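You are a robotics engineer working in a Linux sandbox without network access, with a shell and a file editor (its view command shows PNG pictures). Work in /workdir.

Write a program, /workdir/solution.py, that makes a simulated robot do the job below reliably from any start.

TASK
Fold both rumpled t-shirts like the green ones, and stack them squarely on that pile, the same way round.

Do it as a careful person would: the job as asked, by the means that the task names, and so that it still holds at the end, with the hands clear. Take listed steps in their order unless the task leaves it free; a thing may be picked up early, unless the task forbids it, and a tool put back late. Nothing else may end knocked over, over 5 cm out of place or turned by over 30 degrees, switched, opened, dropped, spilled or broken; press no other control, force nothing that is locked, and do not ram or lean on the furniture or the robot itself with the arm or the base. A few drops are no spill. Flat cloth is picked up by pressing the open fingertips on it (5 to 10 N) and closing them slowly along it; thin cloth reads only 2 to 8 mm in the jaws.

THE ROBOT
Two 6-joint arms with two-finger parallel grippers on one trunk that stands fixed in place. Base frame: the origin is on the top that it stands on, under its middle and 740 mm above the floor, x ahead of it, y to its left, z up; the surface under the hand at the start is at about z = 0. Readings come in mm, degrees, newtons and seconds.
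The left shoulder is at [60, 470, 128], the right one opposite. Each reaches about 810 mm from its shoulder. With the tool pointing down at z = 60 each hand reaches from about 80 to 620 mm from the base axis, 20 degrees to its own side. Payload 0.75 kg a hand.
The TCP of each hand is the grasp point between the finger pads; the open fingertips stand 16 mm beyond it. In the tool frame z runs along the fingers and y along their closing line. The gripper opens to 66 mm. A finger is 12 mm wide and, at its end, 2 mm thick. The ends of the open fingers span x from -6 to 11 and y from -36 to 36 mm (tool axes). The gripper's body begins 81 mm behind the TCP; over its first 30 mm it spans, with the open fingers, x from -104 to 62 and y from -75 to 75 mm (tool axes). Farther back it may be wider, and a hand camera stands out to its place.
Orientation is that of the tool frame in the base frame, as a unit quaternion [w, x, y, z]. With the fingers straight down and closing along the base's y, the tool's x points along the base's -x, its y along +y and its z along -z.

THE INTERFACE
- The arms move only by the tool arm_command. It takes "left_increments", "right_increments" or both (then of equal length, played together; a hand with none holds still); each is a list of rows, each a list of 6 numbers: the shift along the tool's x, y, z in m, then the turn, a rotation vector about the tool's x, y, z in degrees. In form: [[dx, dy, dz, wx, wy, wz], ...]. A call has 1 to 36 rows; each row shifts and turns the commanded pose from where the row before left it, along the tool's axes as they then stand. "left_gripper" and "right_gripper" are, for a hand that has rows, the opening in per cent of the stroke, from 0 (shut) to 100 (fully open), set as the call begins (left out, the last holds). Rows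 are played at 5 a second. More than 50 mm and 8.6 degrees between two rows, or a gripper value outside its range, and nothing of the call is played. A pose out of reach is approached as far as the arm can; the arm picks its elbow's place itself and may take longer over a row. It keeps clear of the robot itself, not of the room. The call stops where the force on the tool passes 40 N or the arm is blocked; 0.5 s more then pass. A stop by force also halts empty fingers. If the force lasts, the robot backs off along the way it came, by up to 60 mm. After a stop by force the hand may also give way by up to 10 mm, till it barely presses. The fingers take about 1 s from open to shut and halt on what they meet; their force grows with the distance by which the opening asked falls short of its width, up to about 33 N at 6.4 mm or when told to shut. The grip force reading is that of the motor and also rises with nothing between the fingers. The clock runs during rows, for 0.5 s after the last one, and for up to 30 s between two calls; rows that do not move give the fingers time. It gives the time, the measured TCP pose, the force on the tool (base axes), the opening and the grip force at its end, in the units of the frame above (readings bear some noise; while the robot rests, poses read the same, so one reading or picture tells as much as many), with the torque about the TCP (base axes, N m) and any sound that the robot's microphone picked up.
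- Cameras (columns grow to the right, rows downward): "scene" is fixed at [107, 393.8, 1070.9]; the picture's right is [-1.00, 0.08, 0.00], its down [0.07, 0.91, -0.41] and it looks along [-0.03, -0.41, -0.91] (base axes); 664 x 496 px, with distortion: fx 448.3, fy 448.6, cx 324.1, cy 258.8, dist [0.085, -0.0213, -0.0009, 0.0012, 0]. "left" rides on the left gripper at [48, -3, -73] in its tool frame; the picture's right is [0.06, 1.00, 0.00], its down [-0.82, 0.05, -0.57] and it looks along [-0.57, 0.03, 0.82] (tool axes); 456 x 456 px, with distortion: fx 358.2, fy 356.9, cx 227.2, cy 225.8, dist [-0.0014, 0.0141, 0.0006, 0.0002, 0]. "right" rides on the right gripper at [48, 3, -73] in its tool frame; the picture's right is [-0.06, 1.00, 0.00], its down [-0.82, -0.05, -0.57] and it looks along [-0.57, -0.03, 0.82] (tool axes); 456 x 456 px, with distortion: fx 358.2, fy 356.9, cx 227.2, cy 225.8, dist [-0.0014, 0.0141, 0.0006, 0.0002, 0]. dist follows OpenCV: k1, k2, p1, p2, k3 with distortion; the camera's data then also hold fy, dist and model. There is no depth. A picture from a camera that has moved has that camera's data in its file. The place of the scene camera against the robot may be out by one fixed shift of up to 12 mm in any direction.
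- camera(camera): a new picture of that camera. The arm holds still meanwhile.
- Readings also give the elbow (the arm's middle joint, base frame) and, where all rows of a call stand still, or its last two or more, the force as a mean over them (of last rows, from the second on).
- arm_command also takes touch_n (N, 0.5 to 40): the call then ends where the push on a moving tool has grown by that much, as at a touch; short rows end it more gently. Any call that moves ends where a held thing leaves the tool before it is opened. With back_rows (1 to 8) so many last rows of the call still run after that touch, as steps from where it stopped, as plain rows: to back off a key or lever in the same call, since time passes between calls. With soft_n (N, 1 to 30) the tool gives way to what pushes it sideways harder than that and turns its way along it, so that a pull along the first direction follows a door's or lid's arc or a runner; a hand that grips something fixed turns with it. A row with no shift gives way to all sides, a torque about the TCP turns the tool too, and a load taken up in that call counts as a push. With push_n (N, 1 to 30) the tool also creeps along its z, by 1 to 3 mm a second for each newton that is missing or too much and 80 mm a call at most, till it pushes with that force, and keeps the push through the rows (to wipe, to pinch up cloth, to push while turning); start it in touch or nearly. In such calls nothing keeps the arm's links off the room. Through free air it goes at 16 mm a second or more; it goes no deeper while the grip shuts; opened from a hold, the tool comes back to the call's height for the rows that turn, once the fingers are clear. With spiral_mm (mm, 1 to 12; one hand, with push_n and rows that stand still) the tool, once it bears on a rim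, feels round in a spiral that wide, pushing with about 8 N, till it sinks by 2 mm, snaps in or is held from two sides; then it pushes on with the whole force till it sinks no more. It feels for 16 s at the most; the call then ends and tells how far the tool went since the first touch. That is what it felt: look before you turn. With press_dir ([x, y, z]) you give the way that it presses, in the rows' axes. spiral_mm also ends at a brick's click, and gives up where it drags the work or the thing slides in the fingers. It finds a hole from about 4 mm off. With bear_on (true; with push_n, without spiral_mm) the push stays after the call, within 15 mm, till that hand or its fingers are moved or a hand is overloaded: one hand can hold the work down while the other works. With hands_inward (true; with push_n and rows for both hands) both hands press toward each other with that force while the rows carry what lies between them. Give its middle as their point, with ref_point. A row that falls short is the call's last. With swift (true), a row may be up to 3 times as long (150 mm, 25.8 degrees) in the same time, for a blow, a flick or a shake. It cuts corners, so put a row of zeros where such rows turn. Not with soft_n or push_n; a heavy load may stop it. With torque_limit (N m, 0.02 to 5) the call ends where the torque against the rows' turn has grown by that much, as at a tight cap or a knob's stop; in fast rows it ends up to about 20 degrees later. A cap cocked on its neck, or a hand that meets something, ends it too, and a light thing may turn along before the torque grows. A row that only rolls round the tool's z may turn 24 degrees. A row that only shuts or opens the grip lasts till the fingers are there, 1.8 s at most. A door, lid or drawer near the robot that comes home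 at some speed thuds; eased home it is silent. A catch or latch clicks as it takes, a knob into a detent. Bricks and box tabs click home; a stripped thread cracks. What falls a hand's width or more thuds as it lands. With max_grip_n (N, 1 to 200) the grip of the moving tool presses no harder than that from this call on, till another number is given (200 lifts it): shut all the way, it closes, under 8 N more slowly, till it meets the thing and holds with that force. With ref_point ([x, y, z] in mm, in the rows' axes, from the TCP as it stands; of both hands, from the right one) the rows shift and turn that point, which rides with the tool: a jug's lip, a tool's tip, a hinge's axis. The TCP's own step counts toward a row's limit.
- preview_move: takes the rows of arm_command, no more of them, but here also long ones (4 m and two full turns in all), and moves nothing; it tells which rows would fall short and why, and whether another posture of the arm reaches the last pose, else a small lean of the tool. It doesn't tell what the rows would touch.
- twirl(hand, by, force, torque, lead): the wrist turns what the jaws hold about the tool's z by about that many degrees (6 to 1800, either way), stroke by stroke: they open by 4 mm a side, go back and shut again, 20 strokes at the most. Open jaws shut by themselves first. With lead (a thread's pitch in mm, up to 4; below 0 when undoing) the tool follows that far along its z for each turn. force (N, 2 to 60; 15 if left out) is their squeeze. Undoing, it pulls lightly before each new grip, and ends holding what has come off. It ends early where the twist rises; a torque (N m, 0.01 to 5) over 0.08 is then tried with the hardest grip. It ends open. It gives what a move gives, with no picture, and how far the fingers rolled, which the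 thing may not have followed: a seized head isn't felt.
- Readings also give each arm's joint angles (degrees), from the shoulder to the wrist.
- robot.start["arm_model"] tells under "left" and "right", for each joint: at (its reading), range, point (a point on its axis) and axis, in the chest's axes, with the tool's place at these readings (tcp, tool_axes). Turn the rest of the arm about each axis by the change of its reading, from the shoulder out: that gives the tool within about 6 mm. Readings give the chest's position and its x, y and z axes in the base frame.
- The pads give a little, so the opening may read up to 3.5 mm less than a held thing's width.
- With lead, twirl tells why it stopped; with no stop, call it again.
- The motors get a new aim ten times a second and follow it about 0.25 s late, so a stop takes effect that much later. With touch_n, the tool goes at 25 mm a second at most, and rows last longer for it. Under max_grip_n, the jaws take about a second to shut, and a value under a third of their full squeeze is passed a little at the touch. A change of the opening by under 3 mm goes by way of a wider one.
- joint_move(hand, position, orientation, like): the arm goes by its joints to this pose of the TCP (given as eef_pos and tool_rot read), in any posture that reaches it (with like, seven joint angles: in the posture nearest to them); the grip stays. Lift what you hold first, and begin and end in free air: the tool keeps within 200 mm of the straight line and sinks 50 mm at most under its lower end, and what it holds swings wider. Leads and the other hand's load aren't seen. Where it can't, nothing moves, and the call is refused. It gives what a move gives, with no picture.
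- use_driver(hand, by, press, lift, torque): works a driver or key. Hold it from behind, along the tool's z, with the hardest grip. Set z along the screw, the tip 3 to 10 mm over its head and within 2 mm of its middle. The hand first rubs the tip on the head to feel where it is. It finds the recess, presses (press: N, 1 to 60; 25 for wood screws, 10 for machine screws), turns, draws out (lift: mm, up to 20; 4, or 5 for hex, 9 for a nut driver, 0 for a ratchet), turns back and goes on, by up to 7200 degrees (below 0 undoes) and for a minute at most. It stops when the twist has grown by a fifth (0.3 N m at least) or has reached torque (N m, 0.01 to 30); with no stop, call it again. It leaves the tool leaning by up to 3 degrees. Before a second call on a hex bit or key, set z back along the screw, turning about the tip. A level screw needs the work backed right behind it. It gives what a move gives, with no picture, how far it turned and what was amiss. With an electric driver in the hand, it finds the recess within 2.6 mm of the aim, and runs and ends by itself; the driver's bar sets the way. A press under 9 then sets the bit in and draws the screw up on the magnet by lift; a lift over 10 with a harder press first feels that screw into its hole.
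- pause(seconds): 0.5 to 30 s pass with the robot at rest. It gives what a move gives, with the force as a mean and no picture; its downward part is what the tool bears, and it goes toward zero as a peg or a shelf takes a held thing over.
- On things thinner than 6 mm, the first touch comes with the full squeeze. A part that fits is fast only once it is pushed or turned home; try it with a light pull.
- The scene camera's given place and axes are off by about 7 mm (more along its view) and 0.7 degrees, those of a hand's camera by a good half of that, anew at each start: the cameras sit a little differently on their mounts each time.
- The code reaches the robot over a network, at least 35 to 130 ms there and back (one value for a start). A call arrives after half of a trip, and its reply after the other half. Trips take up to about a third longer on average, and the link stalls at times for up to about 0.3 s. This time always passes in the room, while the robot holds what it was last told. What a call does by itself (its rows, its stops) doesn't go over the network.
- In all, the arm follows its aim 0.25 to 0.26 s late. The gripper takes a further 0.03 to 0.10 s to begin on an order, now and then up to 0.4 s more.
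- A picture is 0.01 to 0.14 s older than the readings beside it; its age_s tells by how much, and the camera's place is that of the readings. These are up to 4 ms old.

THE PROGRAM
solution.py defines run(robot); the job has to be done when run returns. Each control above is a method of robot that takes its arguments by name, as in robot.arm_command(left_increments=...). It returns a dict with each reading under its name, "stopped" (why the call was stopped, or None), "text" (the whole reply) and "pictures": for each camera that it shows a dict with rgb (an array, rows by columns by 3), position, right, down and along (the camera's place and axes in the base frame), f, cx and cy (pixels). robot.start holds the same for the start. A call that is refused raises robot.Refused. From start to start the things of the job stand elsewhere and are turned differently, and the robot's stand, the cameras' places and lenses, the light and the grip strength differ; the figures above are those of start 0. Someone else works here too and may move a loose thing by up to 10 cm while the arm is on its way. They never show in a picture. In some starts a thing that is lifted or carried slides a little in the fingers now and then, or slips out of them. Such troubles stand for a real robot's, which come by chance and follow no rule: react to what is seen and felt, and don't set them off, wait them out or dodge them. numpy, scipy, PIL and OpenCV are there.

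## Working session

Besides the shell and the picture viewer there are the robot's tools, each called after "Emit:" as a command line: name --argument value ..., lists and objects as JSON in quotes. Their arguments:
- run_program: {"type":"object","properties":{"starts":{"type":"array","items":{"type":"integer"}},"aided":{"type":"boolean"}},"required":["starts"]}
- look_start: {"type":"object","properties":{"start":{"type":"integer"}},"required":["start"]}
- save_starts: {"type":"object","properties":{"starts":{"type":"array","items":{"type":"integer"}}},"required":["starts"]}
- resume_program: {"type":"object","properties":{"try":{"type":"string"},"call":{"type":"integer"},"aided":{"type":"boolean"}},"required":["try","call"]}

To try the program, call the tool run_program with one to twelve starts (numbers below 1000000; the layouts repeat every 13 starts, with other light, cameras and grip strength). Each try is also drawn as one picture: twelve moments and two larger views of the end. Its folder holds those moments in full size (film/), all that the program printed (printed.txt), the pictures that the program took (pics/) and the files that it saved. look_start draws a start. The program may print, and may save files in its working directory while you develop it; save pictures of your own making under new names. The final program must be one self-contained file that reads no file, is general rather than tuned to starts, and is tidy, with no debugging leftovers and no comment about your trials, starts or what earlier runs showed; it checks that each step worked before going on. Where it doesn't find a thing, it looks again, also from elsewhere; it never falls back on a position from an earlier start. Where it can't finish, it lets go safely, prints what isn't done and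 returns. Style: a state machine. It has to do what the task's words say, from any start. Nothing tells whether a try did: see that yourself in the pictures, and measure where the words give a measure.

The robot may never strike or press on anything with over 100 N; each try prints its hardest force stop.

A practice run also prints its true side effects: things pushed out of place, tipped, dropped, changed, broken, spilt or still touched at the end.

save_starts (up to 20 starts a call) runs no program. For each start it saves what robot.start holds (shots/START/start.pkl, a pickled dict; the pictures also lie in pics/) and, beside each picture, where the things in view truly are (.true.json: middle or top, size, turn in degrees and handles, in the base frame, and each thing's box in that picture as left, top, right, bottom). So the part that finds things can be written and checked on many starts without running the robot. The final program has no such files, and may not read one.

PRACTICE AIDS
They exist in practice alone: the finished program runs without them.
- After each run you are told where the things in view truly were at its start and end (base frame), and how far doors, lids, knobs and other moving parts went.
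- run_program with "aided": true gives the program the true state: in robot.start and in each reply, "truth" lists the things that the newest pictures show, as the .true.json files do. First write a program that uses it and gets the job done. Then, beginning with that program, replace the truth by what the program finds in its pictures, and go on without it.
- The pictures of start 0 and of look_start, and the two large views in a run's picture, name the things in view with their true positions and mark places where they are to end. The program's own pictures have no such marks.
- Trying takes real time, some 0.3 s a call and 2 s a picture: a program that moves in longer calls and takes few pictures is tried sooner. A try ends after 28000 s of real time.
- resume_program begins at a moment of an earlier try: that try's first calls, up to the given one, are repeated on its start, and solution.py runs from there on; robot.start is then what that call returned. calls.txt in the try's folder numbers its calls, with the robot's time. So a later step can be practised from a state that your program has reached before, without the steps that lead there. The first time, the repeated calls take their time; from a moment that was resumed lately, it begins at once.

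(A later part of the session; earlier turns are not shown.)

View /workdir/pics/m1.png

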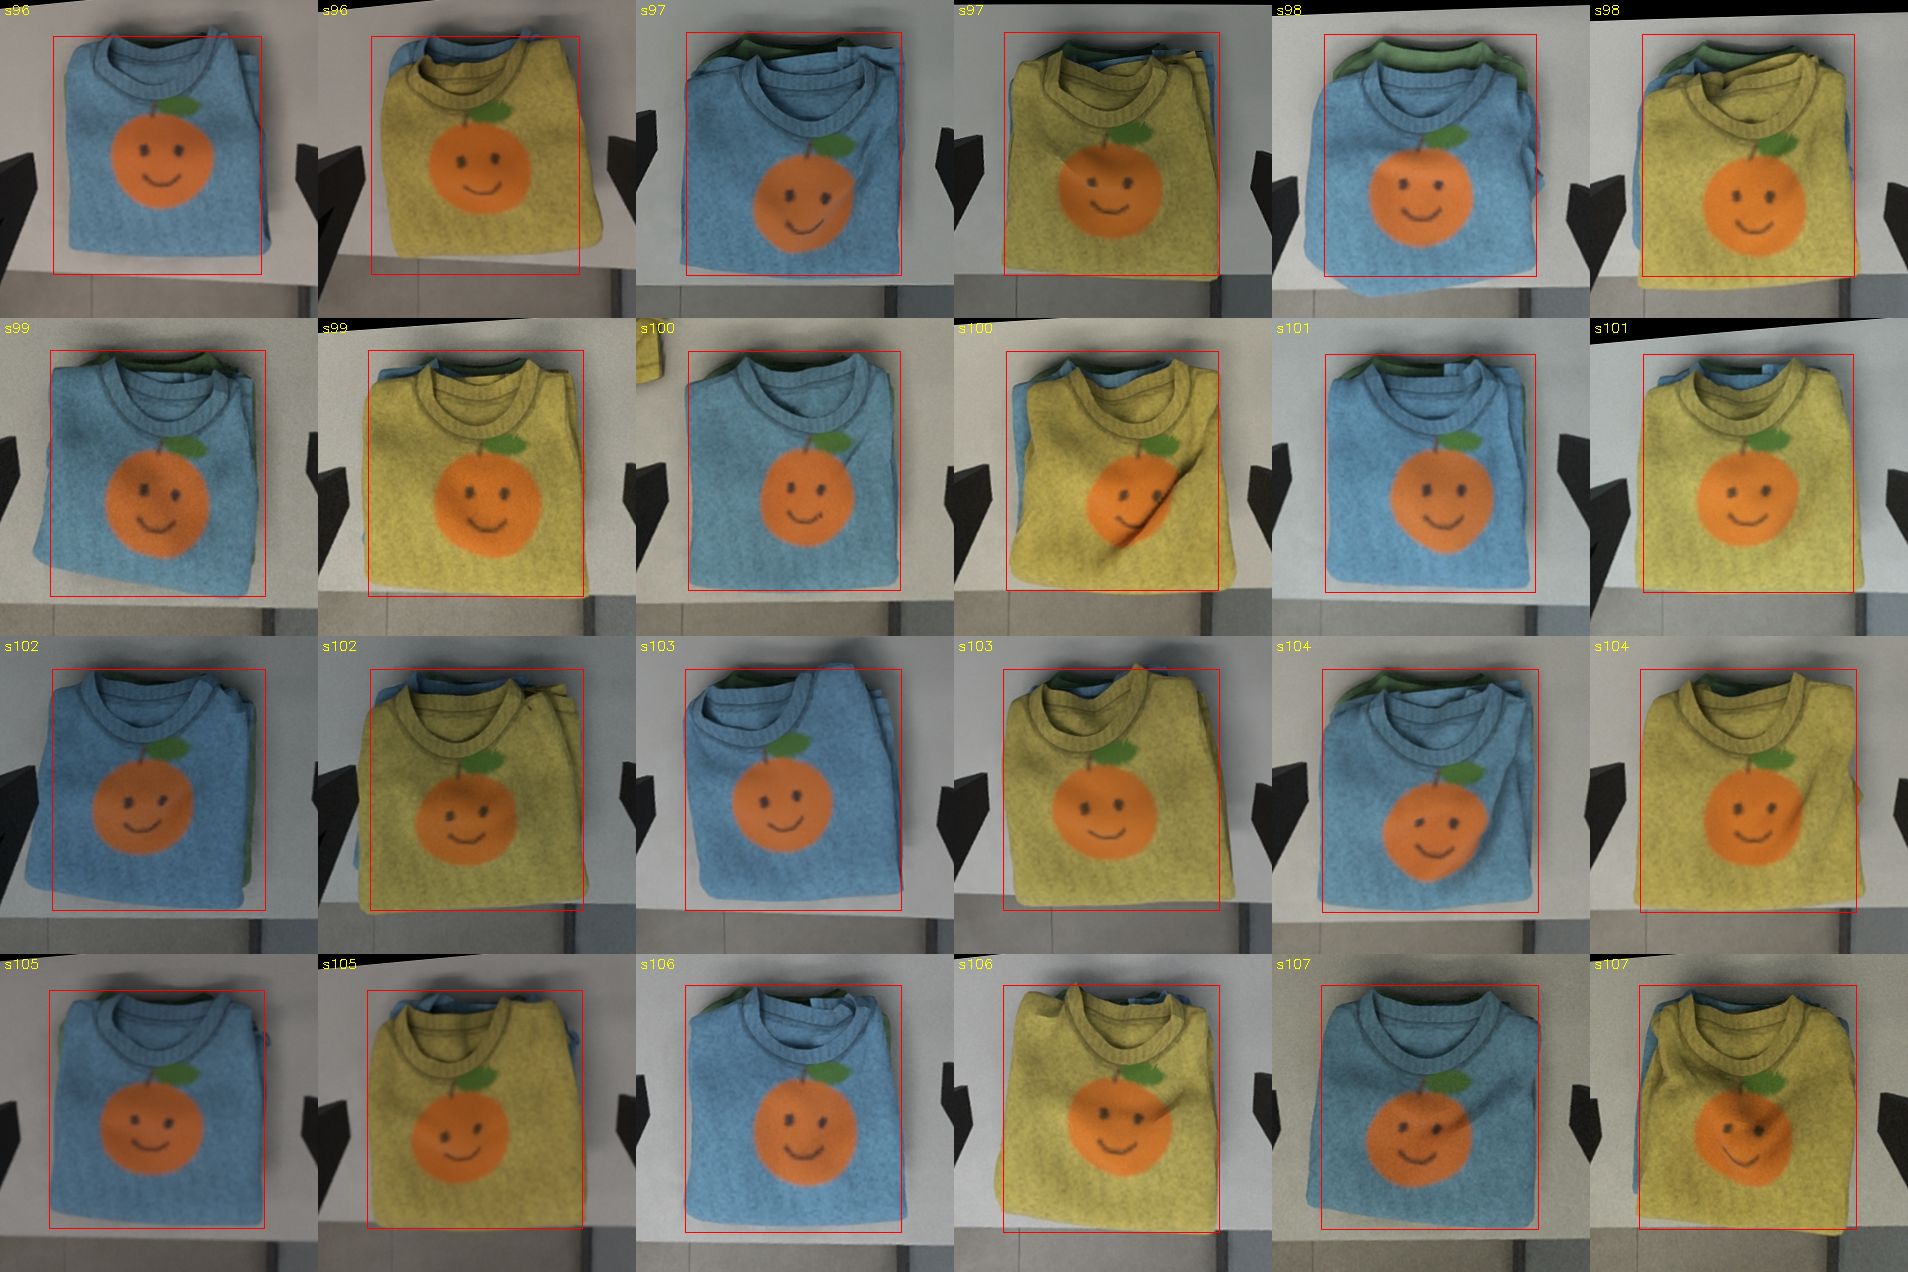

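View /workdir/pics/m2.png

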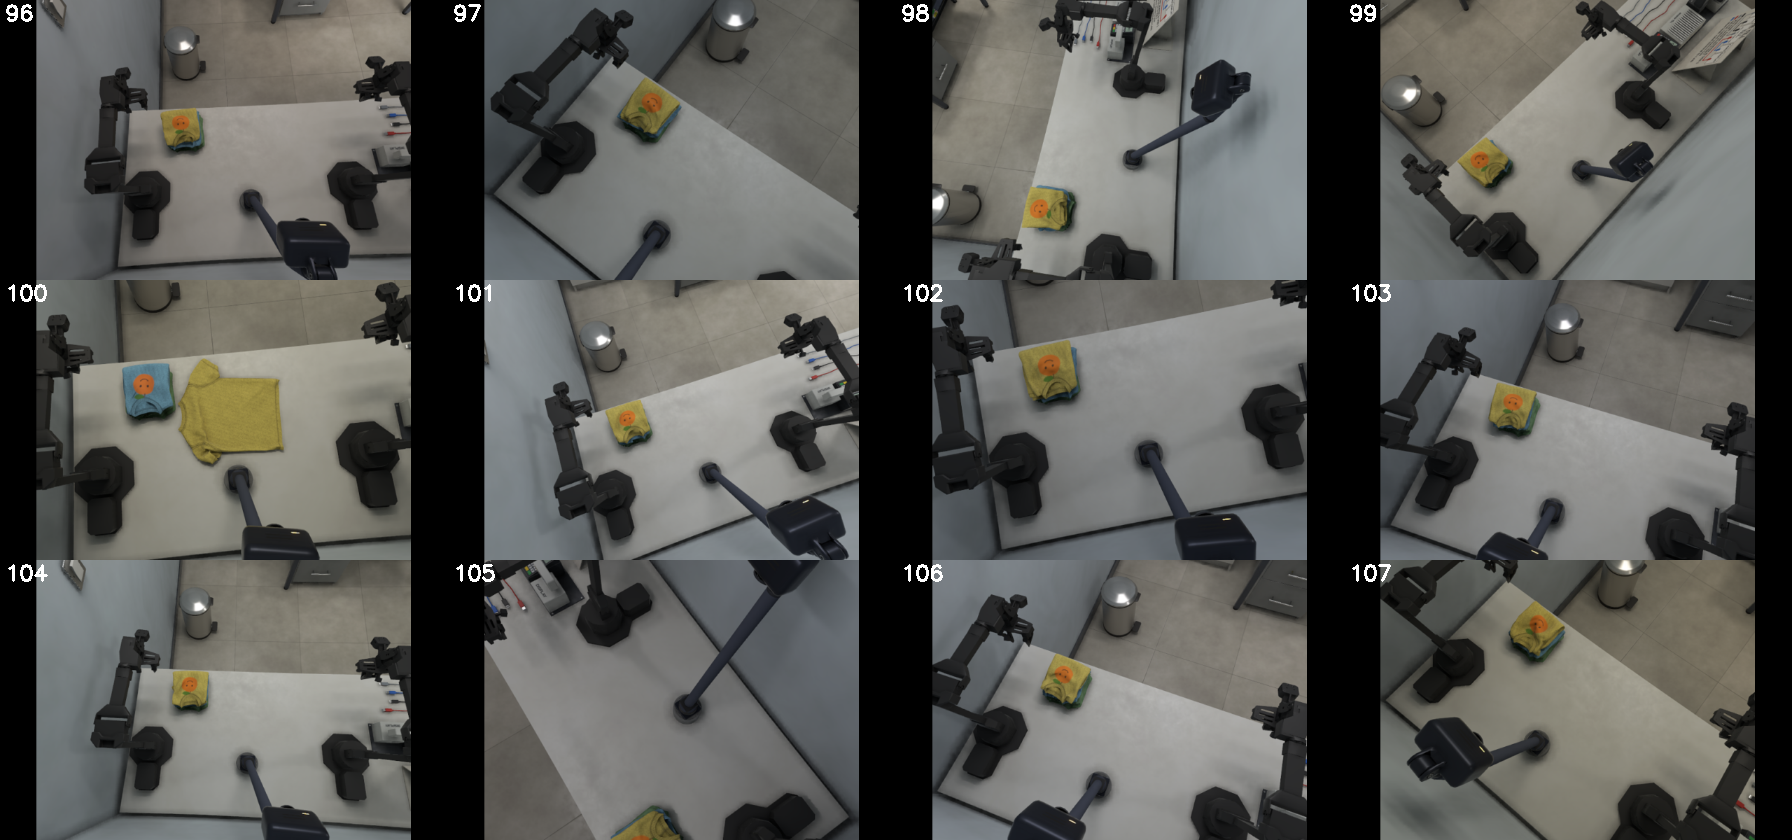

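```bash
cd /workdir; ls; wc -l solution.py; grep -n "MOST_LAYS\|lays" solution.py
```

```text
__pycache__
pics
runs
shots
solution.py
src
src_v008
src_v012
src_v014
src_v016
src_v019
src_v020
src_v021
src_v022
src_v027
start0
tools
1737 solution.py
1122:MOST_LAYS, MOST_SETBACKS, MOST_REFOLDS = 28, 18, 3
1131:        self.sides_folded = self.lays = self.opened = self.spreads = self.pulls = 0
1236:        if shirt.lays >= MOST_LAYS:
1291:        """Passes the shirt from hand to hand till they hold two tips far apart, and lays it out between them."""
1319:        self.shirt.lays += 1
```

```bash
cd /workdir; ls src; sed -n '/^class Job/,$p' solution.py | head -520
```

```text
a_head.py
b_arms.py
c_vision.py
d_shape.py
dbg.py
e1.py
e2.py
e3.py
e4.py
e_hands.py
f_job.py
lib0.py
r13.py
x1.py
x2.py
x3.py
class Job:
    """The state machine: each state does one step and returns the next state."""

    def __init__(self, robot):
        self.robot = robot
        self.hands = Hands(robot)
        self.arms, self.eyes = self.hands.arms, self.hands.eyes
        self.waiting, self.stacked, self.faults = [], [], []
        self.shirt = self.sight = self.pile = self.pile_seen = self.pile_sight = None
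        self.setbacks, self.refolds = [], 0

    # -------- looking

    def look(self, shirt, z=4.0):
        self.sight = self.hands.look(shirt.colour, shirt.last_seen, z)
        shirt.last_seen = MAP_XY[self.sight.cloth][::97]
        return self.sight

    def view_pile(self, colour, z):
        """A view from above of the pile, whose top has this colour."""
        hand = self.pile.hand if self.pile else self.arms.nearest_hand(self.pile_seen)
        for _ in range(3):
            view = self.hands.view_from(hand, self.arms.tipped(hand, self.pile_seen - [45.0, 0.0], 300.0, 0.0, (-15.0, 0.0)))
            cloth = view.sight(colour, z).main_part().cloth
            centre = MAP_XY[cloth].mean(axis=0) if area(cloth) > 2000 else self.pile_seen
            if not 18 < norm(centre - self.pile_seen) < 140:
                break
            self.pile_seen = centre
        return view

    def survey(self):
        self.waiting = []
        for view in itertools.chain(self.hands.scene_views(evenly(WORK_AREA, 60.0)), self.hands.hand_views()):
            for colour in find_colours(view):
                if all(abs(wrap(heading(colour) - heading(s.colour))) > 25 for s in self.waiting):
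                    self.waiting.append(Shirt(colour, view.sight(colour, 20.0).main_part().cloth))
            green = view.sight(GREEN, 30.0).main_part().cloth
            if area(green) > 2000:
                self.pile_seen = MAP_XY[green].mean(axis=0)
            if len(self.waiting) >= 2 and self.pile_seen is not None:
                self.waiting = sorted(self.waiting[:2], key=lambda s: s.last_seen[:, 0].mean())
                return self.measure_pile
        raise Missed("the two shirts and the pile are not all to be seen")

    def measure_pile(self):
        """Sees the pile from above, feels its height, and places it exactly by a close look at its print."""
        arms, hand = self.arms, self.arms.nearest_hand(self.pile_seen)
        scene, above = self.eyes.view("scene"), self.view_pile(GREEN, 35.0)
        self.hands.travel({hand: [pose(self.pile_seen, 80.0, 0.0)]})
        for _ in range(8):
            top = arms.tips(hand)[2]
            self.hands.press({hand: arms.aim[hand]}, PINCH_PUSH, wait=5)
            if top - arms.tips(hand)[2] < 4:
                break
        top = arms.tips(hand)[2]
        chest = near = above.print_centre(GREEN, top)
        for _ in range(2):
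            if near is not None:
                arms.move({hand: [arms.at_height(hand, top + 50), pose(near - [25.0, 0.0], top + 50, 0.0)]})
                near = self.eyes.view(hand).print_centre(GREEN, top)
        if near is None:
            raise Missed("the print on the pile is not to be seen")
        on_map = scene.print_centre(GREEN, top)
        if on_map is not None and norm(near - on_map) < 45:
            self.eyes.learn(hand, near, near - on_map, 4.0)
        cloth = above.sight(GREEN, top - 12).main_part().cloth
        block = min((Block(cloth, angle) for angle in (0, 90, 180, 270)), key=lambda b: b.frame.local(chest)[0])
        self.pile = arms.obstacle = Pile(hand, block, near - chest, top)
        return self.next_shirt

    def pile_on_map(self):
        return np.array([self.eyes.for_map(self.pile.hand, corner) for corner in self.pile.corners()])

    def next_shirt(self):
        if not self.waiting:
            return self.finish
        self.shirt = self.waiting.pop(0)
        return self.make_room

    def make_room(self):
        """Draws a shirt that waits its turn out of the work area."""
        for shirt in self.waiting:
            sight = self.look(shirt, 15.0)
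            intruding = MAP_XY[sight.cloth & filled([WORK_AREA])]
            if len(intruding) * CELL ** 2 > 600 and shirt.pulls < 3:
                centre = MAP_XY[sight.cloth].mean(axis=0)
                hand = self.arms.nearest_hand(centre)
                self.hands.pinch({hand: Grip(centre, 0.0, 55.0)}, sight, shirt.colour, care=0.0, thickness=25.0, hover=80.0)
                goal = np.array([360.0, np.clip(centre[1] + SIDE[hand] * (np.ptp(intruding[:, 1]) + 40), -510, 510)])
                way = [pose(goal, z, self.arms.aim[hand][3]) for z in (55.0, 35.0)]
                self.hands.carry({hand: [self.arms.at_height(hand, 55.0), *way]})
                self.hands.let_go({hand: np.zeros(2)}, gap=55.0)
                shirt.last_seen = shirt.last_seen + goal - centre
                shirt.pulls += 1
                return self.make_room
        return self.assess

    # -------- spreading a shirt out

    def assess(self):
        """Sees how open the shirt lies, and picks the step that brings it nearer to lying flat and face down."""
        shirt, sight = self.shirt, self.look(self.shirt)
        if shirt.lays >= MOST_LAYS:
            self.faults.append("a shirt would not lie flat")
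            return self.finish
        if area(sight.cloth) < 0.42 * area(filled([PATTERN])) or area(sight.cloth & filled([self.pile_on_map()])) > 3000:
            return self.unfurl
        shirt.frame, overlap = fit_open(sight)
        local = shirt.frame.local(MAP_XY[sight.cloth])
        collar = min(reach(local, 0, side * NECK[1]) - reach(local, 0, side * SHOULDER[1]) for side in (1, -1))
        widths = [reach(local, 1, along) - reach(local, 1, along, -1) for along in (30, 120, 200)]
        lengths = [reach(local, 0, side * NECK[1]) - reach(local, 0, side * SHOULDER[1], -1) for side in (1, -1)]
        sleeves = [np.max(side * local[:, 1]) - HEM[1] for side in (1, -1)]
        if overlap < 0.8 or collar < 15:
            return self.open_out
        if sight.face_up or abs(wrap(shirt.frame.angle - BOARD_HEADING)) > 15 or not shirt.spreads:
            return self.spread
        slack = np.clip(shirt.spreads - 2, 0, 3)
        tucked_under = collar < 31 - 5 * slack or min(lengths) < NECK[0] - 18 - 6 * slack
        if tucked_under or min(widths) < 2 * HEM[1] - 28 or min(sleeves) < 22 - 8 * shirt.spreads:
            return self.open_out
        shirt.sides_folded = shirt.spreads = 0
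        return self.fold_side

    def take_by_tip(self):
        arms, hands = self.arms, self.hands
        options = []
        for tip, inward, share in corners_of(self.sight) + [(deepest(self.sight.cloth), towards(0), 1.0)]:
            hand = arms.nearest_hand(tip)
            grip = {hand: Grip(tip + 12 * inward, heading(inward) + 90, 44.0)}
            cramped = sum(max(0, by) for by in (240 - arms.radius(hand, tip), abs(tip[1]) - 530, 170 - norm(tip), 4 * (tip[0] - FAR_LIMIT)))
            options.append((share + hands.postures(grip, 0.2)[1] / 10000 + cramped / 200 + (hands.tries_at(tip) > 1), hand, grip))
        _, hand, grip = min(options, key=lambda o: o[0])
        hands.pinch(grip, self.sight, self.shirt.colour, care=0.2, thickness=6.0, hover=55.0)
        return hand

    def take_off_pile(self):
        """Pinches the topmost shirt lightly, so as to leave the one beneath; after each miss, a little harder."""
        hands, hand, level = self.hands, self.pile.hand, self.pile.pressed_top
        sight = self.look(self.shirt, level + 20)
        grip = {hand: Grip(deepest(sight.cloth & filled([self.pile_on_map()])), 0.0, 40.0)}
        hands.pinch(grip, sight, self.shirt.colour, care=0.0, level=level, thickness=20.0, hover=80.0, push=min(4.0 + len(hands.tried), 7))
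        hands.carry({hand: self.arms.at_height(hand, level + 380)})
        return hand

    def take_far_tip(self, hand, colour):
        """Trails the shirt that this hand holds, and takes what hung lowest with the other."""
        self.trail(hand)
        sight = self.eyes.view("scene").sight(colour, 4.0).main_part()
        holder = self.eyes.for_map(hand, self.arms.tips(hand))
        tips = [c for c in corners_of(sight) if SIDE[hand] * (holder[1] - c[0][1]) > 100]
        if not tips:
            raise Setback("the shirt's far tip is not to be seen")
        tip, inward, _ = max(tips, key=lambda c: norm(c[0] - holder))
        self.hands.pinch({OTHER[hand]: Grip(tip + 14 * inward, heading(inward) + 90, 44.0)}, sight, colour, care=0.2)

    def unfurl(self):
        """Passes the shirt from hand to hand till they hold two tips far apart, and lays it out between them."""
        arms, hands = self.arms, self.hands
        self.shirt.opened = self.shirt.spreads = 0
        on_pile = area(self.sight.cloth & filled([self.pile_on_map()])) > 0.4 * area(self.sight.cloth)
        hand = self.take_off_pile() if on_pile else self.take_by_tip()
        for turn in range(3):
            self.take_far_tip(hand, self.shirt.colour)
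            span = norm(arms.tips("left") - arms.tips("right"))
            if span > 385 - 60 * turn or turn == 2:
                break
            hands.let_go({hand: np.zeros(2)}, gap=55.0)
            hand = OTHER[hand]
        turn = 90 - heading(arms.tips("left") - arms.tips("right"))
        self.lay({h: arms.aim[h][3] + turn for h in HANDS}, span - 10, 300.0, 175.0, MIDDLE + 25, {h: np.zeros(2) for h in HANDS})
        return self.check_pile if on_pile and self.stacked else self.assess

    def trail(self, hand):
        """Lifts the shirt clear of the table and draws it out along it, so that its lowest tip lies farthest off."""
        arms, other = self.arms, OTHER[hand]
        high, low = {"left": ((300, -160), (145, 220)), "right": ((200, 100), (335, -285))}[hand]
        twist = arms.aim[hand][3] - arms.bearing(hand, arms.aim[hand])
        away = self.hands.rest(other, evenly(WORK_AREA, 60.0))
        way = [arms.at_height(hand, max(260.0, arms.aim[hand][2])), pose(high, 500.0, arms.bearing(hand, high) + twist, 70.0)]
        self.hands.carry({hand: way, other: [away, away]}, [hand], swing=True, speed=330, swift=True, wait=1)
        self.hands.carry({hand: pose(low, 120.0, arms.bearing(hand, low) + twist)}, wait=2)

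    def laid_down(self, where):
        self.shirt.last_seen = evenly(where, 50.0)
        self.shirt.lays += 1
        self.shirt.folded = False
        self.hands.tried.clear()

    def lay(self, yaws, span, height, end, middle, wipes):
        """Stretches the shirt between the hands and draws it back over the table's edge, till they are at x = end."""
        arms, hands = self.arms, self.hands

        def abreast(x, y, z, width, lean=20.0):
            poses = {}
            for h in HANDS:
                xy = self.eyes.for_arm(h, self.eyes.on_map((x, y)) + (0, SIDE[h] * width / 2))
                poses[h] = pose(xy, z, np.clip(yaws[h], arms.bearing(h, xy) - 160, arms.bearing(h, xy) + 160), lean)
            return poses

        def through(*stations):
            return {h: [station[h] for station in stations] for h in HANDS}

        centre = (arms.aim["left"][:2] + arms.aim["right"][:2]) / 2
        hands.carry(through({h: arms.at_height(h, max(110.0, arms.aim[h][2])) for h in HANDS},
                            abreast(max(centre[0], 300.0), MIDDLE - 20, height, span - 25)))
        hands.carry({h: arms.shifted(h, (0, SIDE[h] * 35)) for h in HANDS}, touch_n=7, speed=25)
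        width = norm(self.eyes.for_map("left", arms.tips("left")) - self.eyes.for_map("right", arms.tips("right"))) - 4
        middle = min(middle, self.pile.corners()[:, 1].min() - 45 - width / 2)
        hands.carry(through(abreast(BEYOND_EDGE, MIDDLE, height - 50, width), abreast(BEYOND_EDGE - 10, MIDDLE, 110.0, width),
                            abreast(end + 60, middle, 35.0, width, 12.0), abreast(end, middle, 12.0, width, 12.0)))
        hands.let_go(wipes)
        self.laid_down(WORK_AREA)

    def best_hold(self, points, face_up):
        """For two points of the edge, each with the direction into the cloth: the grips and the points by hand, or None.

        Which hand takes which point decides whether the shirt is turned over; face_up tells how it should come to lie.
        """
        choices = []
        for pair in (points, points[::-1]):
            grips = {h: Grip(xy + 16 * inward, heading(inward) + 90) for h, (xy, inward) in zip(HANDS, pair)}
            line = pair[0][0] - pair[1][0]
            cost = self.hands.postures(grips, 0.7)[1] + 0.5 * wrap(heading(line) - 90) ** 2
            turns_over = (self.shirt.last_seen.mean(axis=0) - pair[0][0]) @ across(line) > 0
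            if cost < 8500:
                choices.append((cost + 3000 * ((self.sight.face_up != turns_over) != face_up), grips, pair))
        return min(choices, key=lambda c: c[0])[1:] if choices else None

    def hold_and_lay(self, grips, pair, inward_heading, span, height, end):
        self.hands.pinch(grips, self.sight, self.shirt.colour, care=0.7)
        line = self.arms.tips("left")[:2] - self.arms.tips("right")[:2]
        yaws = {}
        for h, (_, inward) in zip(HANDS, pair):
            relative = wrap(heading(inward) - heading(-SIDE[h] * line))
            wanted = -SIDE[h] * 90 + np.sign(relative) * (90 - inward_heading)
            yaws[h] = self.arms.aim[h][3] + wrap(wanted - heading(inward))
        self.lay(yaws, span, height, end, MIDDLE, {h: -22 * towards(-SIDE[h] * inward_heading) for h in HANDS})

    def open_out(self):
        """Lays a doubled shirt out again, by its hem if both corners show, or else by what brings them to light."""
        lie = find_lies(self.sight)[0]
        corners = [c for c in corners_of(self.sight) if self.hands.tries_at(c[0]) < 2]
        self.shirt.opened += 1

        def showing(point):
            near = [c for c in corners if norm(c[0] - lie.place(point)) < 50]
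            return min(near, key=lambda c: norm(c[0] - lie.place(point)) + 150 * c[2])[:2] if near else None

        hems, cuffs = [showing(p) for p in both_sides(HEM)], [showing(p) for p in both_sides(CUFF_TOP)]
        holds = [(hems, 45, 2 * HEM[1] - 45, 410.0, NEAR_LIMIT), (cuffs, 70, 2 * CUFF_TOP[1] - 70, 340.0, 150.0),
                 ([hems[0], cuffs[0]], 45, 270.0, 400.0, 130.0), ([hems[1], cuffs[1]], 45, 270.0, 400.0, 130.0)]
        for points, *how in holds if lie.score > 0.65 and self.shirt.opened <= 4 + min(self.shirt.spreads, 3) else ():
            if all(points) and norm(points[0][0] - points[1][0]) > 110:
                hold = self.best_hold(points, face_up=points is not hems)
                if hold:
                    self.hold_and_lay(*hold, *how)
                    return self.assess
        return self.unfurl

    def spread(self):
        """Takes the open shirt by its shoulders and drapes it, face down, along the table beside the pile."""
< truncated lines 279-283 >
...])) - 27
        collar = min(self.pile_on_map()[:, 1].min() - 20, WORK_AREA[:, 1].max() + 20)
        board = Frame((self.eyes.on_map((BOARD_X, 0.0))[0], collar - NECK[0]), BOARD_HEADING)

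        def stations(yaws, width, *rows):
            ways = {h: [] for h in HANDS}
            for (centre, z, angle), h in itertools.product(rows, HANDS):
                xy = self.eyes.for_arm(h, centre + SIDE[h] * width / 2 * towards(angle))
                # Low down, a hand that reaches over the pile stands upright to keep off it.
                lean = np.interp(z, (60, 250), (0, 32)) if h == self.pile.hand and xy[0] > centre[0] else 27 + 5 * SIDE[h]
                ways[h].append(pose(xy, hands.floor[h] + z, yaws[h] + angle, lean))
            return ways

        def drape(yaws, angle):
            path = ((40, drop - 70), (drop - 55, 130), (drop - 14, 55), (drop, 10))
            return stations(yaws, 2 * hold - 4, *[(board.place((along, 0)), z, angle) for along, z in path])

        choices = []
        for side in (1, -1):
            asides = {h: side * SIDE[h] * hold for h in HANDS}
            grips = {h: edge_grip(frame.place((reach(local, 0, v), v)), -frame.ahead, 27.0, slant=3.0) for h, v in asides.items()}
            line, new_line = 90 + wrap(frame.angle + side * 90 - 90), board.angle + side * face * 90
            poses, cost = hands.postures(grips, 1.5)
            if poses and abs(line - 90) <= 110:
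                yaws = {h: p[3] - line - wrap(p[3] - line, 180.0) for h, p in poses.items()}
                if arms.can_follow(drape(yaws, new_line)):
                    choices.append((cost, grips, yaws, line, new_line))
        if not choices:
            return self.open_out
        _, grips, yaws, line, new_line = min(choices, key=lambda c: c[0])
        hands.pinch(grips, self.sight, self.shirt.colour, care=1.5)
        hands.carry(stations(yaws, 2 * hold - 22, (frame.place((drop - 70, 0)), 130, line),
                             (self.eyes.on_map(HANGING_PLACE), drop + 60, (line + new_line) / 2),
                             (board.place((60, -25)), drop + 50, new_line)))
        hands.trace(stations(yaws, 2 * hold - 4, (board.place((-30, -5)), drop + 25, new_line)), wait=2)
        hands.trace(drape(yaws, new_line), speed=200)
        hands.let_go({h: 32 * board.ahead for h in HANDS})
        self.laid_down(board.place(PATTERN))
        self.shirt.spreads += 1
        return self.assess

    # -------- folding

    def crease(self, frame, local, side):
        """The line, from the hem to the cuff, along which this side is folded. The second goes by where the first came to lie."""
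        half, ends = self.pile.block.size[1] / 2, (HEM[0], CUFF_TOP[0])
        # The cloth takes a fold farther out at the hem than at the sleeve, so the line is set a little aslant.
        wider = np.array([2.0, 4.0])
        if side > 0:
            stations = (40, 120, 200, 290)
            first = np.array([reach(local, 1, along, -1) for along in stations]) + half
            if np.abs(first).max() > 38:
                raise Setback("the first side did not stay folded")
            wider = np.clip(np.polyval(np.polyfit(stations, first, 1), ends) - (11, 0), -16, 12)
        start, end = frame.place(np.c_[ends, side * (half + wider)])
        return Frame(start, heading(end - start))

    def fold_side(self):
        """Takes a cuff and the corner of the hem below it, and turns that side over onto the back."""
        arms, hands, shirt = self.arms, self.hands, self.shirt
        side = (-1, 1)[shirt.sides_folded]
        shirt.frame = frame = side_frame(self.look(shirt), shirt.frame, side)
        local = frame.local(MAP_XY[self.sight.cloth])
        crease = self.crease(frame, local, side)
        inward = -side * crease.aside
        grips = {h: edge_grip(frame.place((along, reach(local, 1, along, side))), inward, 30.0, gap=36.0, slant=3.0, follow=1.2)
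                 for h, along in zip(HANDS, (CUFF_TOP[0] - 18, 22.0))}
        hands.pinch(grips, self.sight, shirt.colour, care=2.0)
        ways = {}
        for h, grip in grips.items():
            flap = side * crease.local(grip.held)[1]
            height = hands.floor[h] + (20 if shirt.sides_folded and h == "left" else 15)
            end = arms.tipped(h, grip.held + 2 * flap * inward + hands.offset[h], height, arms.aim[h][3], arms.tilt(h) - 25 * inward)
            ways[h] = arc(arms.measured(h), end, (0.1, 0.45, 0.8, 1, 1), (0.62 * flap + 18) * np.array([0.65, 1, 0.7, 0.15, 0]))
        hands.trace(ways, speed=160)
        hands.let_go({h: 30 * inward for h in HANDS})
        shirt.sides_folded += 1
        return self.fold_side if shirt.sides_folded < 2 else self.swing_strip

    def find_strip(self):
        """The frame of the shirt if it lies as a straight strip, or else None."""
        strip = Block(self.look(self.shirt, 8.0).cloth, self.shirt.frame.angle)
        sized = np.abs(strip.size - (NAPE[0], self.pile.block.size[1])).max() < 30
        return strip.frame if sized and strip.sticks_out < 30 and strip.full > 0.9 else None

    def swing_strip(self):
        """Slides the strip round under the open fingertips, to where both hands get at its shoulders."""
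        arms, hands = self.arms, self.hands
        frame = self.find_strip()
        if frame is None:
            return self.assess
        spots = {h: (SIDE[h] * 135.0, 0.0) for h in HANDS}
        hands.touch_down({h: Grip(frame.place(spots[h]), frame.angle + 90, STROKE) for h in HANDS}, self.sight, self.shirt.colour,
                         thickness=12.0, hover=45.0, push=3.0)
        place, turn = self.eyes.on_map(STRIP_PLACE), wrap(STRIP_HEADING - frame.angle)
        ways = {h: [] for h in HANDS}
        for share, h in itertools.product((0.1, 0.4, 0.7, 1), HANDS):
            goal = Frame(frame.origin + share * (place - frame.origin), frame.angle + share * turn)
            ways[h].append(arms.shifted(h, goal.place(1.04 * np.array(spots[h])) - frame.place(spots[h])) + [0, 0, 0, share * turn, 0, 0])
        hands.press(ways, 3.0, speed=80)
        arms.move({h: arms.shifted(h, z=70) for h in HANDS})
        self.shirt.frame = Frame(place, STRIP_HEADING)
        return self.fold_in_half

    def fold_in_half(self):
        """Takes the strip by its shoulders, draws it away from the trunk, and turns its upper half over onto the lower."""
        arms, hands = self.arms, self.hands
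        frame = self.find_strip()
        if frame is None:
            return self.assess

        def hem_of(points):
            return np.median([reach(points, 0, aside, -1) for aside in (-50, 0, 50)])

        local = frame.local(MAP_XY[self.sight.cloth])
        hem, neck = hem_of(local), local[:, 0].max()
        sides = np.array([reach(local, 1, hem + 45, SIDE[h]) for h in HANDS])
        grips = {}
        for h in HANDS:
            side = reach(local, 1, neck - 55, SIDE[h])
            side -= SIDE[h] * (13 + 4 * hands.tries_at(frame.place((neck - 25, side)))) + 2
            corner = frame.place((reach(local, 0, side - SIDE[h] * 3), side))
            grips[h] = edge_grip(corner, -frame.ahead, 33.0, gap=42.0, slant=7.0, follow=1.0)
        hands.pinch(grips, self.sight, self.shirt.colour, care=3.0, thickness=8.0, push=5.0, twists=(-130, 130))
        start = {h: arms.measured(h) for h in HANDS}
        hands.carry({h: [arms.shifted(h, along * frame.ahead - 2 * SIDE[h] * frame.aside, up) for along, up in ((25, 35), (125, 115))]
                     for h in HANDS}, speed=150)
        towed = self.eyes.view("scene").sight(self.shirt.colour, 8.0).cloth & morph(self.sight.cloth, cv2.MORPH_DILATE, 40)
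        local = frame.local(MAP_XY[towed])
        drawn = hem_of(local) - hem
        drift = np.array([reach(local, 1, hem + drawn + 45, SIDE[h]) for h in HANDS]) - sides
        sides += drift.mean() if np.ptp(drift) < 10 else 0.0
        drawn = np.clip(drawn, 125, 185)
        self.shirt.lower_edges = {h: frame.place((hem + drawn + 45, aside)) for h, aside in zip(HANDS, sides)}
        overlap = np.clip(2 * self.pile.block.size[0] + 43 - (neck - hem), 28, 34)
        ways = {}
        for h, grip in grips.items():
            along, aside = frame.local(grip.held)
            end = frame.place((drawn + hem - overlap + neck - along, sides.mean() + aside - 2 * SIDE[h])) + hands.offset[h]
            end = arms.tipped(h, end, hands.floor[h] + 20, arms.aim[h][3], arms.tilt(h) + 12 * frame.ahead)
            ways[h] = arc(start[h] + np.r_[drawn * frame.ahead, 0, 0, 0, 0], end, (0.45, 0.78, 0.97, 1), (128, 68, 14, 0))
        hands.trace(ways, speed=170)
        hands.let_go({h: -40 * frame.ahead for h in HANDS})
        self.shirt.frame, self.shirt.folded = Frame(frame.origin, frame.angle + 180), True
        return self.check_pile

    # -------- stacking

    def flaw(self, packet, sight):
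        """What keeps this folded shirt from being like the green ones, or None."""
        printed = packet.frame.local(MAP_XY[ndimage.binary_fill_holes(sight.printed)])
        if np.abs(np.diff(packet.bounds - self.pile.block.bounds, axis=0)).max() > 23:
            return "is not the size of the green ones"
        if packet.sticks_out > 13 or packet.full < 0.94:
            return "is not folded square"
        if area(sight.printed) < 2000 or abs(printed[:, 1].mean()) > 20:
            return "does not show its front in the middle"
        return "is not smooth" if roundness(printed) < 0.73 else None

    def flaw_on_pile(self, packet, sight):
        green = self.pile.block
        local = green.frame.local(outline(sight.cloth))
        off = np.array([local.min(axis=0), local.max(axis=0)]) - green.bounds
        if np.abs(off).max() > 22 or abs(wrap(packet.frame.angle - green.frame.angle)) > 9:
            return "does not lie squarely on the pile"
        return self.flaw(packet, sight)

    def may_refold(self, flaw):
        """Counts one more shirt to be done again for this flaw, unless there have been too many."""
        if self.refolds >= MOST_REFOLDS:
            return False
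        print(f"Folding a shirt again: it {flaw}.")
        self.refolds += 1
        return True

    def over_pile(self, hand, xy, height, yaw, tilt):
        """The pose at this place of the next shirt on the pile. At full stretch the far arm cannot tip its hand sideways."""
        pile = self.pile
        p = self.arms.tipped(hand, pile.block.frame.place(xy) + pile.offsets[hand], pile.pressed_top + height, yaw, tilt)
        return p if hand == pile.hand else pose(p, *p[2:5])

    def check_pile(self):
        """Sees where the pile lies now. If the shirt stacked before has been disturbed, it is done again first."""
        pile = self.pile
        view = self.view_pile(pile.top_colour, pile.top)
        self.pile_sight = sight = view.sight(pile.top_colour, pile.top - 12).main_part()
        spoilt = True
        if area(sight.cloth) > 2000 or not self.stacked:
            block = Block(sight.cloth, pile.block.frame.angle)
            pile.follow(block, view)
            spoilt = self.stacked and not pile.is_as_left(block)
            if spoilt:
                flaw = self.stacked[-1].flaw = self.flaw_on_pile(block, sight)
                spoilt = flaw and self.may_refold("has been disturbed")
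        if spoilt:
            pile.layers.pop()
            self.waiting = [self.stacked.pop(), self.shirt]
            self.shirt.pulls = 0
            return self.next_shirt
        return self.aim_at_pile if self.shirt.folded else self.assess

    def aim_at_pile(self):
        """Holds each hand over its corner of the pile, to see what its readings are out by where it will let the shirt go."""
        pile = self.pile
        rim = pile.top - 12 if self.stacked else 5.0
        for hand in (pile.hand, OTHER[pile.hand]):
            corner = (pile.block.size / 2 + (-12, 6)) * (1, -SIDE[hand])
            for _ in range(2):
                p = self.over_pile(hand, corner, 42.0, wrap(pile.block.frame.angle + 180), (0.0, 0.0))
                near = self.hands.view_from(hand, p + [0, 0, 55, 0, 0, 0], p).sight(pile.top_colour, rim)
                offset, agreement = match(near, self.pile_sight, self.arms.tips(hand)[:2], pile.offsets[hand], 35.0)
                if agreement > 0.88:
                    change, pile.offsets[hand] = norm(offset - pile.offsets[hand]), offset
                    if change < 25:
                        break
        return self.stack

    def stack(self):
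        """Takes the folded shirt by both sides near its open end, and drapes it onto the pile from the far edge."""
        arms, hands, pile = self.arms, self.hands, self.pile
        packet = Block(self.look(self.shirt, 12.0).cloth, self.shirt.frame.angle)
        flaw = self.flaw(packet, self.sight)
        if flaw and (self.may_refold(flaw) or packet.size.max() > 260):
            return self.unfurl
        frame, goal = packet.frame, pile.block.frame
        local = frame.local(MAP_XY[self.sight.cloth])
        along = packet.size[0] / 2 - 55
        grips, bites = {}, {}
        for h in HANDS:
            edge, inward = frame.place((along, reach(local, 1, along, -SIDE[h]))), SIDE[h] * frame.aside
            # The jaws have to get round the lower half too, whose edge may lie hidden under the upper one.
            bites[h] = np.clip(31 + (self.shirt.lower_edges[h] - edge) @ inward, 34, 46)
            grips[h] = edge_grip(edge, inward, bites[h], gap=bites[h] + 12, slant=620 / (bites[h] + 12), follow=0.7)
        hands.pinch(grips, self.sight, self.shirt.colour, rock=9.0, care=10.0, thickness=12.0, hover=45.0, push=5.0, twists=(-70, 115))
        turn, drop = wrap(goal.angle - frame.angle), along + packet.size[0] / 2
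        grasps = {h: (arms.aim[h][3] + turn, turned(arms.tilt(h), turn)) for h in HANDS}
        ends = {h: frame.local(grips[h].held) - (3, 6 * SIDE[h]) + self.shirt.aim_off for h in HANDS}

        def stations(*rows):
            return {h: [self.over_pile(h, ends[h] - (back * drop, 0), 21 + up * drop, *grasps[h]) for back, up in rows] for h in HANDS}

        hands.carry({h: [arms.shifted(h, -0.1 * drop * frame.ahead, 0.5 * drop),
                         arms.shifted(h, -0.6 * drop * frame.ahead, pile.top + drop + 65)] for h in HANDS}, speed=150)
        hands.trace(stations((0.35, 1.35)), speed=170)
        hands.trace(stations((0.75, 1.15)), speed=120, wait=1)
        hands.trace(stations((0.62, 0.7), (0.3, 0.45), (0.05, 0.2), (0, 0.05), (0, 0)), speed=120)
        self.leave_on_pile({h: (3 - bites[h]) * SIDE[h] * goal.aside for h in HANDS})
        return self.check_stack

    def leave_on_pile(self, wipes):
        """Each hand in turn lets go and brushes its edge flat, while the other keeps the shirt from being drawn along."""
        arms, hands, near = self.arms, self.hands, self.pile.hand
        pin = arms.measured(near) + np.r_[-0.3 * wipes[near], -4, 0, 0, 0]
        hands.let_go({near: wipes[near]}, gap=26.0, rise=8.0)
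```

```bash
cd /workdir; cmp solution.py src_v027/solution_clean.py && echo same; sed -n '/def leave_on_pile/,$p' solution.py; sed -n 1112,1150p solution.py; ls runs/027* | head -30
```

```text
same
    def leave_on_pile(self, wipes):
        """Each hand in turn lets go and brushes its edge flat, while the other keeps the shirt from being drawn along."""
        arms, hands, near = self.arms, self.hands, self.pile.hand
        pin = arms.measured(near) + np.r_[-0.3 * wipes[near], -4, 0, 0, 0]
        hands.let_go({near: wipes[near]}, gap=26.0, rise=8.0)
        hands.trace({near: [pin + [0, 0, 28, 0, 0, 0], pin]}, [], jaws={near: 26.0})
        hands.let_go({OTHER[near]: wipes[OTHER[near]]}, gap=26.0, rise=12.0)
        arms.move({near: arms.shifted(near, z=75)})
        self.laid_down(self.pile_on_map())

    def check_stack(self):
        pile, shirt = self.pile, self.shirt
        self.hands.park(shirt.last_seen, [OTHER[pile.hand]])
        height = pile.top + pile.SHIRT_HEIGHT
        view = self.view_pile(shirt.colour, height)
        sight = view.sight(shirt.colour, height - 12).main_part()
        block = Block(sight.cloth, pile.block.frame.angle)
        shirt.flaw = self.flaw_on_pile(block, sight) if pile.is_covered(block, view) else "does not cover the pile"
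        if shirt.flaw and self.may_refold(shirt.flaw):
            shirt.aim_off = shirt.aim_off - 0.5 * np.clip(pile.block.frame.local(block.frame.origin), -20, 20)
            return self.assess
        pile.layers.append((shirt.colour, block))
        self.stacked.append(shirt)
        return self.next_shirt

    # -------- setbacks and the end

    def after_setback(self, state, why):
        print(f"Setback in {state.__name__}: {why}.")
        self.setbacks.append((state, why))
        if isinstance(why, Snagged) and len(self.setbacks) < MOST_SETBACKS:
            return self.lift_free
        return self.recover if len(self.setbacks) <= MOST_SETBACKS + 2 else None

    def lift_free(self):
        """Frees a snagged shirt: that hand waits open near the table while the other lifts the cloth up off its finger."""
        arms, hands = self.arms, self.hands
        snags = [why.hand for _, why in self.setbacks if isinstance(why, Snagged)]
        hand, other = snags[-1], OTHER[snags[-1]]
        hands.lower(HANGING_PLACE)
        if hands.holds(other):
            hands.let_go({other: np.zeros(2)}, gap=45.0)
        self.take_far_tip(hand, hands.colour)
        low, high = np.array([250.0, MIDDLE + SIDE[hand] * 110]), np.array([290.0, MIDDLE + SIDE[other] * 110])
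        yaw = arms.bearing(other, high)
        arms.move({hand: pose(low, 25.0, arms.bearing(hand, low) - 90 * (-1) ** len(snags)), other: pose(high, 200.0, yaw, 30.0)},
                  jaws={hand: 60.0, other: 0.0})
        arms.move({other: arms.at_height(other, 480.0)}, speed=100)
        arms.move({other: pose(high + (0, SIDE[other] * 40), 50.0, yaw)})
        hands.let_go({h: np.zeros(2) for h in HANDS}, gap=60.0)
        self.laid_down(WORK_AREA)
        return self.make_room

    def recover(self):
        """Puts down what the hands hold, and goes back to the step that can mend things."""
        state, why = next(s for s in reversed(self.setbacks) if s[0] != self.recover)
        self.hands.lower(HANGING_PLACE)
        self.hands.let_go({h: np.zeros(2) for h in HANDS}, gap=45.0)
        if len(self.setbacks) >= MOST_SETBACKS or state == self.finish:
            self.faults.append(str(why))
            return self.finish
        if state in (self.survey, self.measure_pile):
            return self.survey
        if state == self.make_room:
            return state
        checks_first = state in (self.swing_strip, self.fold_in_half, self.check_pile, self.aim_at_pile, self.stack, self.check_stack)
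        may_repeat = checks_first or (state == self.fold_side and isinstance(why, Missed))
        return state if may_repeat and [s for s, _ in self.setbacks[-4:]].count(state) < 4 else self.assess

    def finish(self):
        self.hands.park(evenly(self.pile_on_map() if self.pile else WORK_AREA, 30.0))
        return None

    def report(self):
        if len(self.stacked) < 2:
            print(f"Not done: only {len(self.stacked)} of the 2 shirts folded and stacked.")
        for fault in self.faults + [f"a stacked shirt {shirt.flaw}" for shirt in self.stacked if shirt.flaw]:
            print(f"Not done: {fault}.")


def run(robot):
    job = Job(robot)
    state = job.survey
    while state:
        try:
            state = state()
        except (Setback, robot.Refused) as why:
            state = job.after_setback(state, why)
    job.report()


# ---------------------------------------------------------------- the job
# The shirts are laid out and folded on the free table between the trunk, the pile and the table's front edge.

MIDDLE = -58.0
NEAR_LIMIT, FAR_LIMIT, BEYOND_EDGE = 116.0, 460.0, 545.0
WORK_AREA = np.array([[60, 190], [500, 190], [500, -330], [60, -330]], float)
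HANGING_PLACE, STRIP_PLACE = np.array([290.0, -70.0]), np.array([228.0, -115.0])
BOARD_X, BOARD_HEADING, STRIP_HEADING = 222.0, 85.0, 15.0
MOST_LAYS, MOST_SETBACKS, MOST_REFOLDS = 28, 18, 3


class Shirt:
    def __init__(self, colour, cloth):
        self.colour = colour
        self.last_seen = MAP_XY[cloth][::97]
        self.frame = self.lower_edges = self.flaw = None
        self.folded, self.aim_off = False, np.zeros(2)
        self.sides_folded = self.lays = self.opened = self.spreads = self.pulls = 0


class Job:
    """The state machine: each state does one step and returns the next state."""

    def __init__(self, robot):
        self.robot = robot
        self.hands = Hands(robot)
        self.arms, self.eyes = self.hands.arms, self.hands.eyes
        self.waiting, self.stacked, self.faults = [], [], []
        self.shirt = self.sight = self.pile = self.pile_seen = self.pile_sight = None
        self.setbacks, self.refolds = [], 0

    # -------- looking

    def look(self, shirt, z=4.0):
        self.sight = self.hands.look(shirt.colour, shirt.last_seen, z)
        shirt.last_seen = MAP_XY[self.sight.cloth][::97]
        return self.sight
runs/027_start100:
calls.txt
film
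film.png
pics
printed.txt
solution.py

runs/027_start101:
calls.txt
film
film.png
pics
printed.txt
solution.py

runs/027_start102:
calls.txt
film
film.png
pics
printed.txt
solution.py

runs/027_start103:
calls.txt
film
film.png
pics
printed.txt
```

```bash
cd /workdir; cat runs/027_start100/printed.txt; ls runs/027_start100/pics | grep -c scene.png; tail -2 runs/027_start100/calls.txt | cut -c1-150
python3 - <<'E'
import glob,cv2,numpy as np
fs=sorted(glob.glob('runs/027_start100/pics/*scene.png'),key=lambda f:int(f.split('/')[-1].split('_')[0]))
fs=fs[-90:]
ims=[]
for f in fs:
    im=cv2.imread(f)[40:440,20:420]
    im=cv2.resize(im,(190,190),interpolation=cv2.INTER_AREA)
    cv2.putText(im,f.split('/')[-1].split('_')[0],(2,14),0,0.5,(0,0,255),1)
    ims.append(im)
while len(ims)%10: ims.append(np.zeros_like(ims[0]))
cv2.imwrite('/tmp/s100.png',np.vstack([np.hstack(ims[i:i+10]) for i in range(0,len(ims),10)]))
E
for d in runs/027_start*; do echo $d $(tail -1 $d/calls.txt | cut -c1-60) $(stat -c %y $d/printed.txt | cut -c12-19); done
```

```text
Setback in spread: a hand caught no cloth.
Folding a shirt again: it is not folded square.
Not done: only 1 of the 2 shirts folded and stacked.
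Not done: a shirt would not lie flat.
110
891 1393.2 s arm_command
892 1393.3 s camera
runs/027_start100 892 1393.3 s camera 20:39:54
runs/027_start101 519 787.1 s arm_command 18:38:24
runs/027_start102 626 937.1 s arm_command 17:54:13
runs/027_start103 845 1259.9 s arm_command 19:41:03
runs/027_start104 686 1042.8 s arm_command 17:54:14
runs/027_start105 665 963.3 s arm_command 19:18:55
runs/027_start106 760 1174.6 s arm_command 20:17:19
runs/027_start107 920 1372.0 s arm_command 20:15:01
runs/027_start96 720 1085.4 s arm_command 19:51:07
runs/027_start97 626 982.8 s arm_command 18:22:49
runs/027_start98 765 1119.2 s arm_command 19:43:18
runs/027_start99 465 655.0 s arm_command 17:53:31
```

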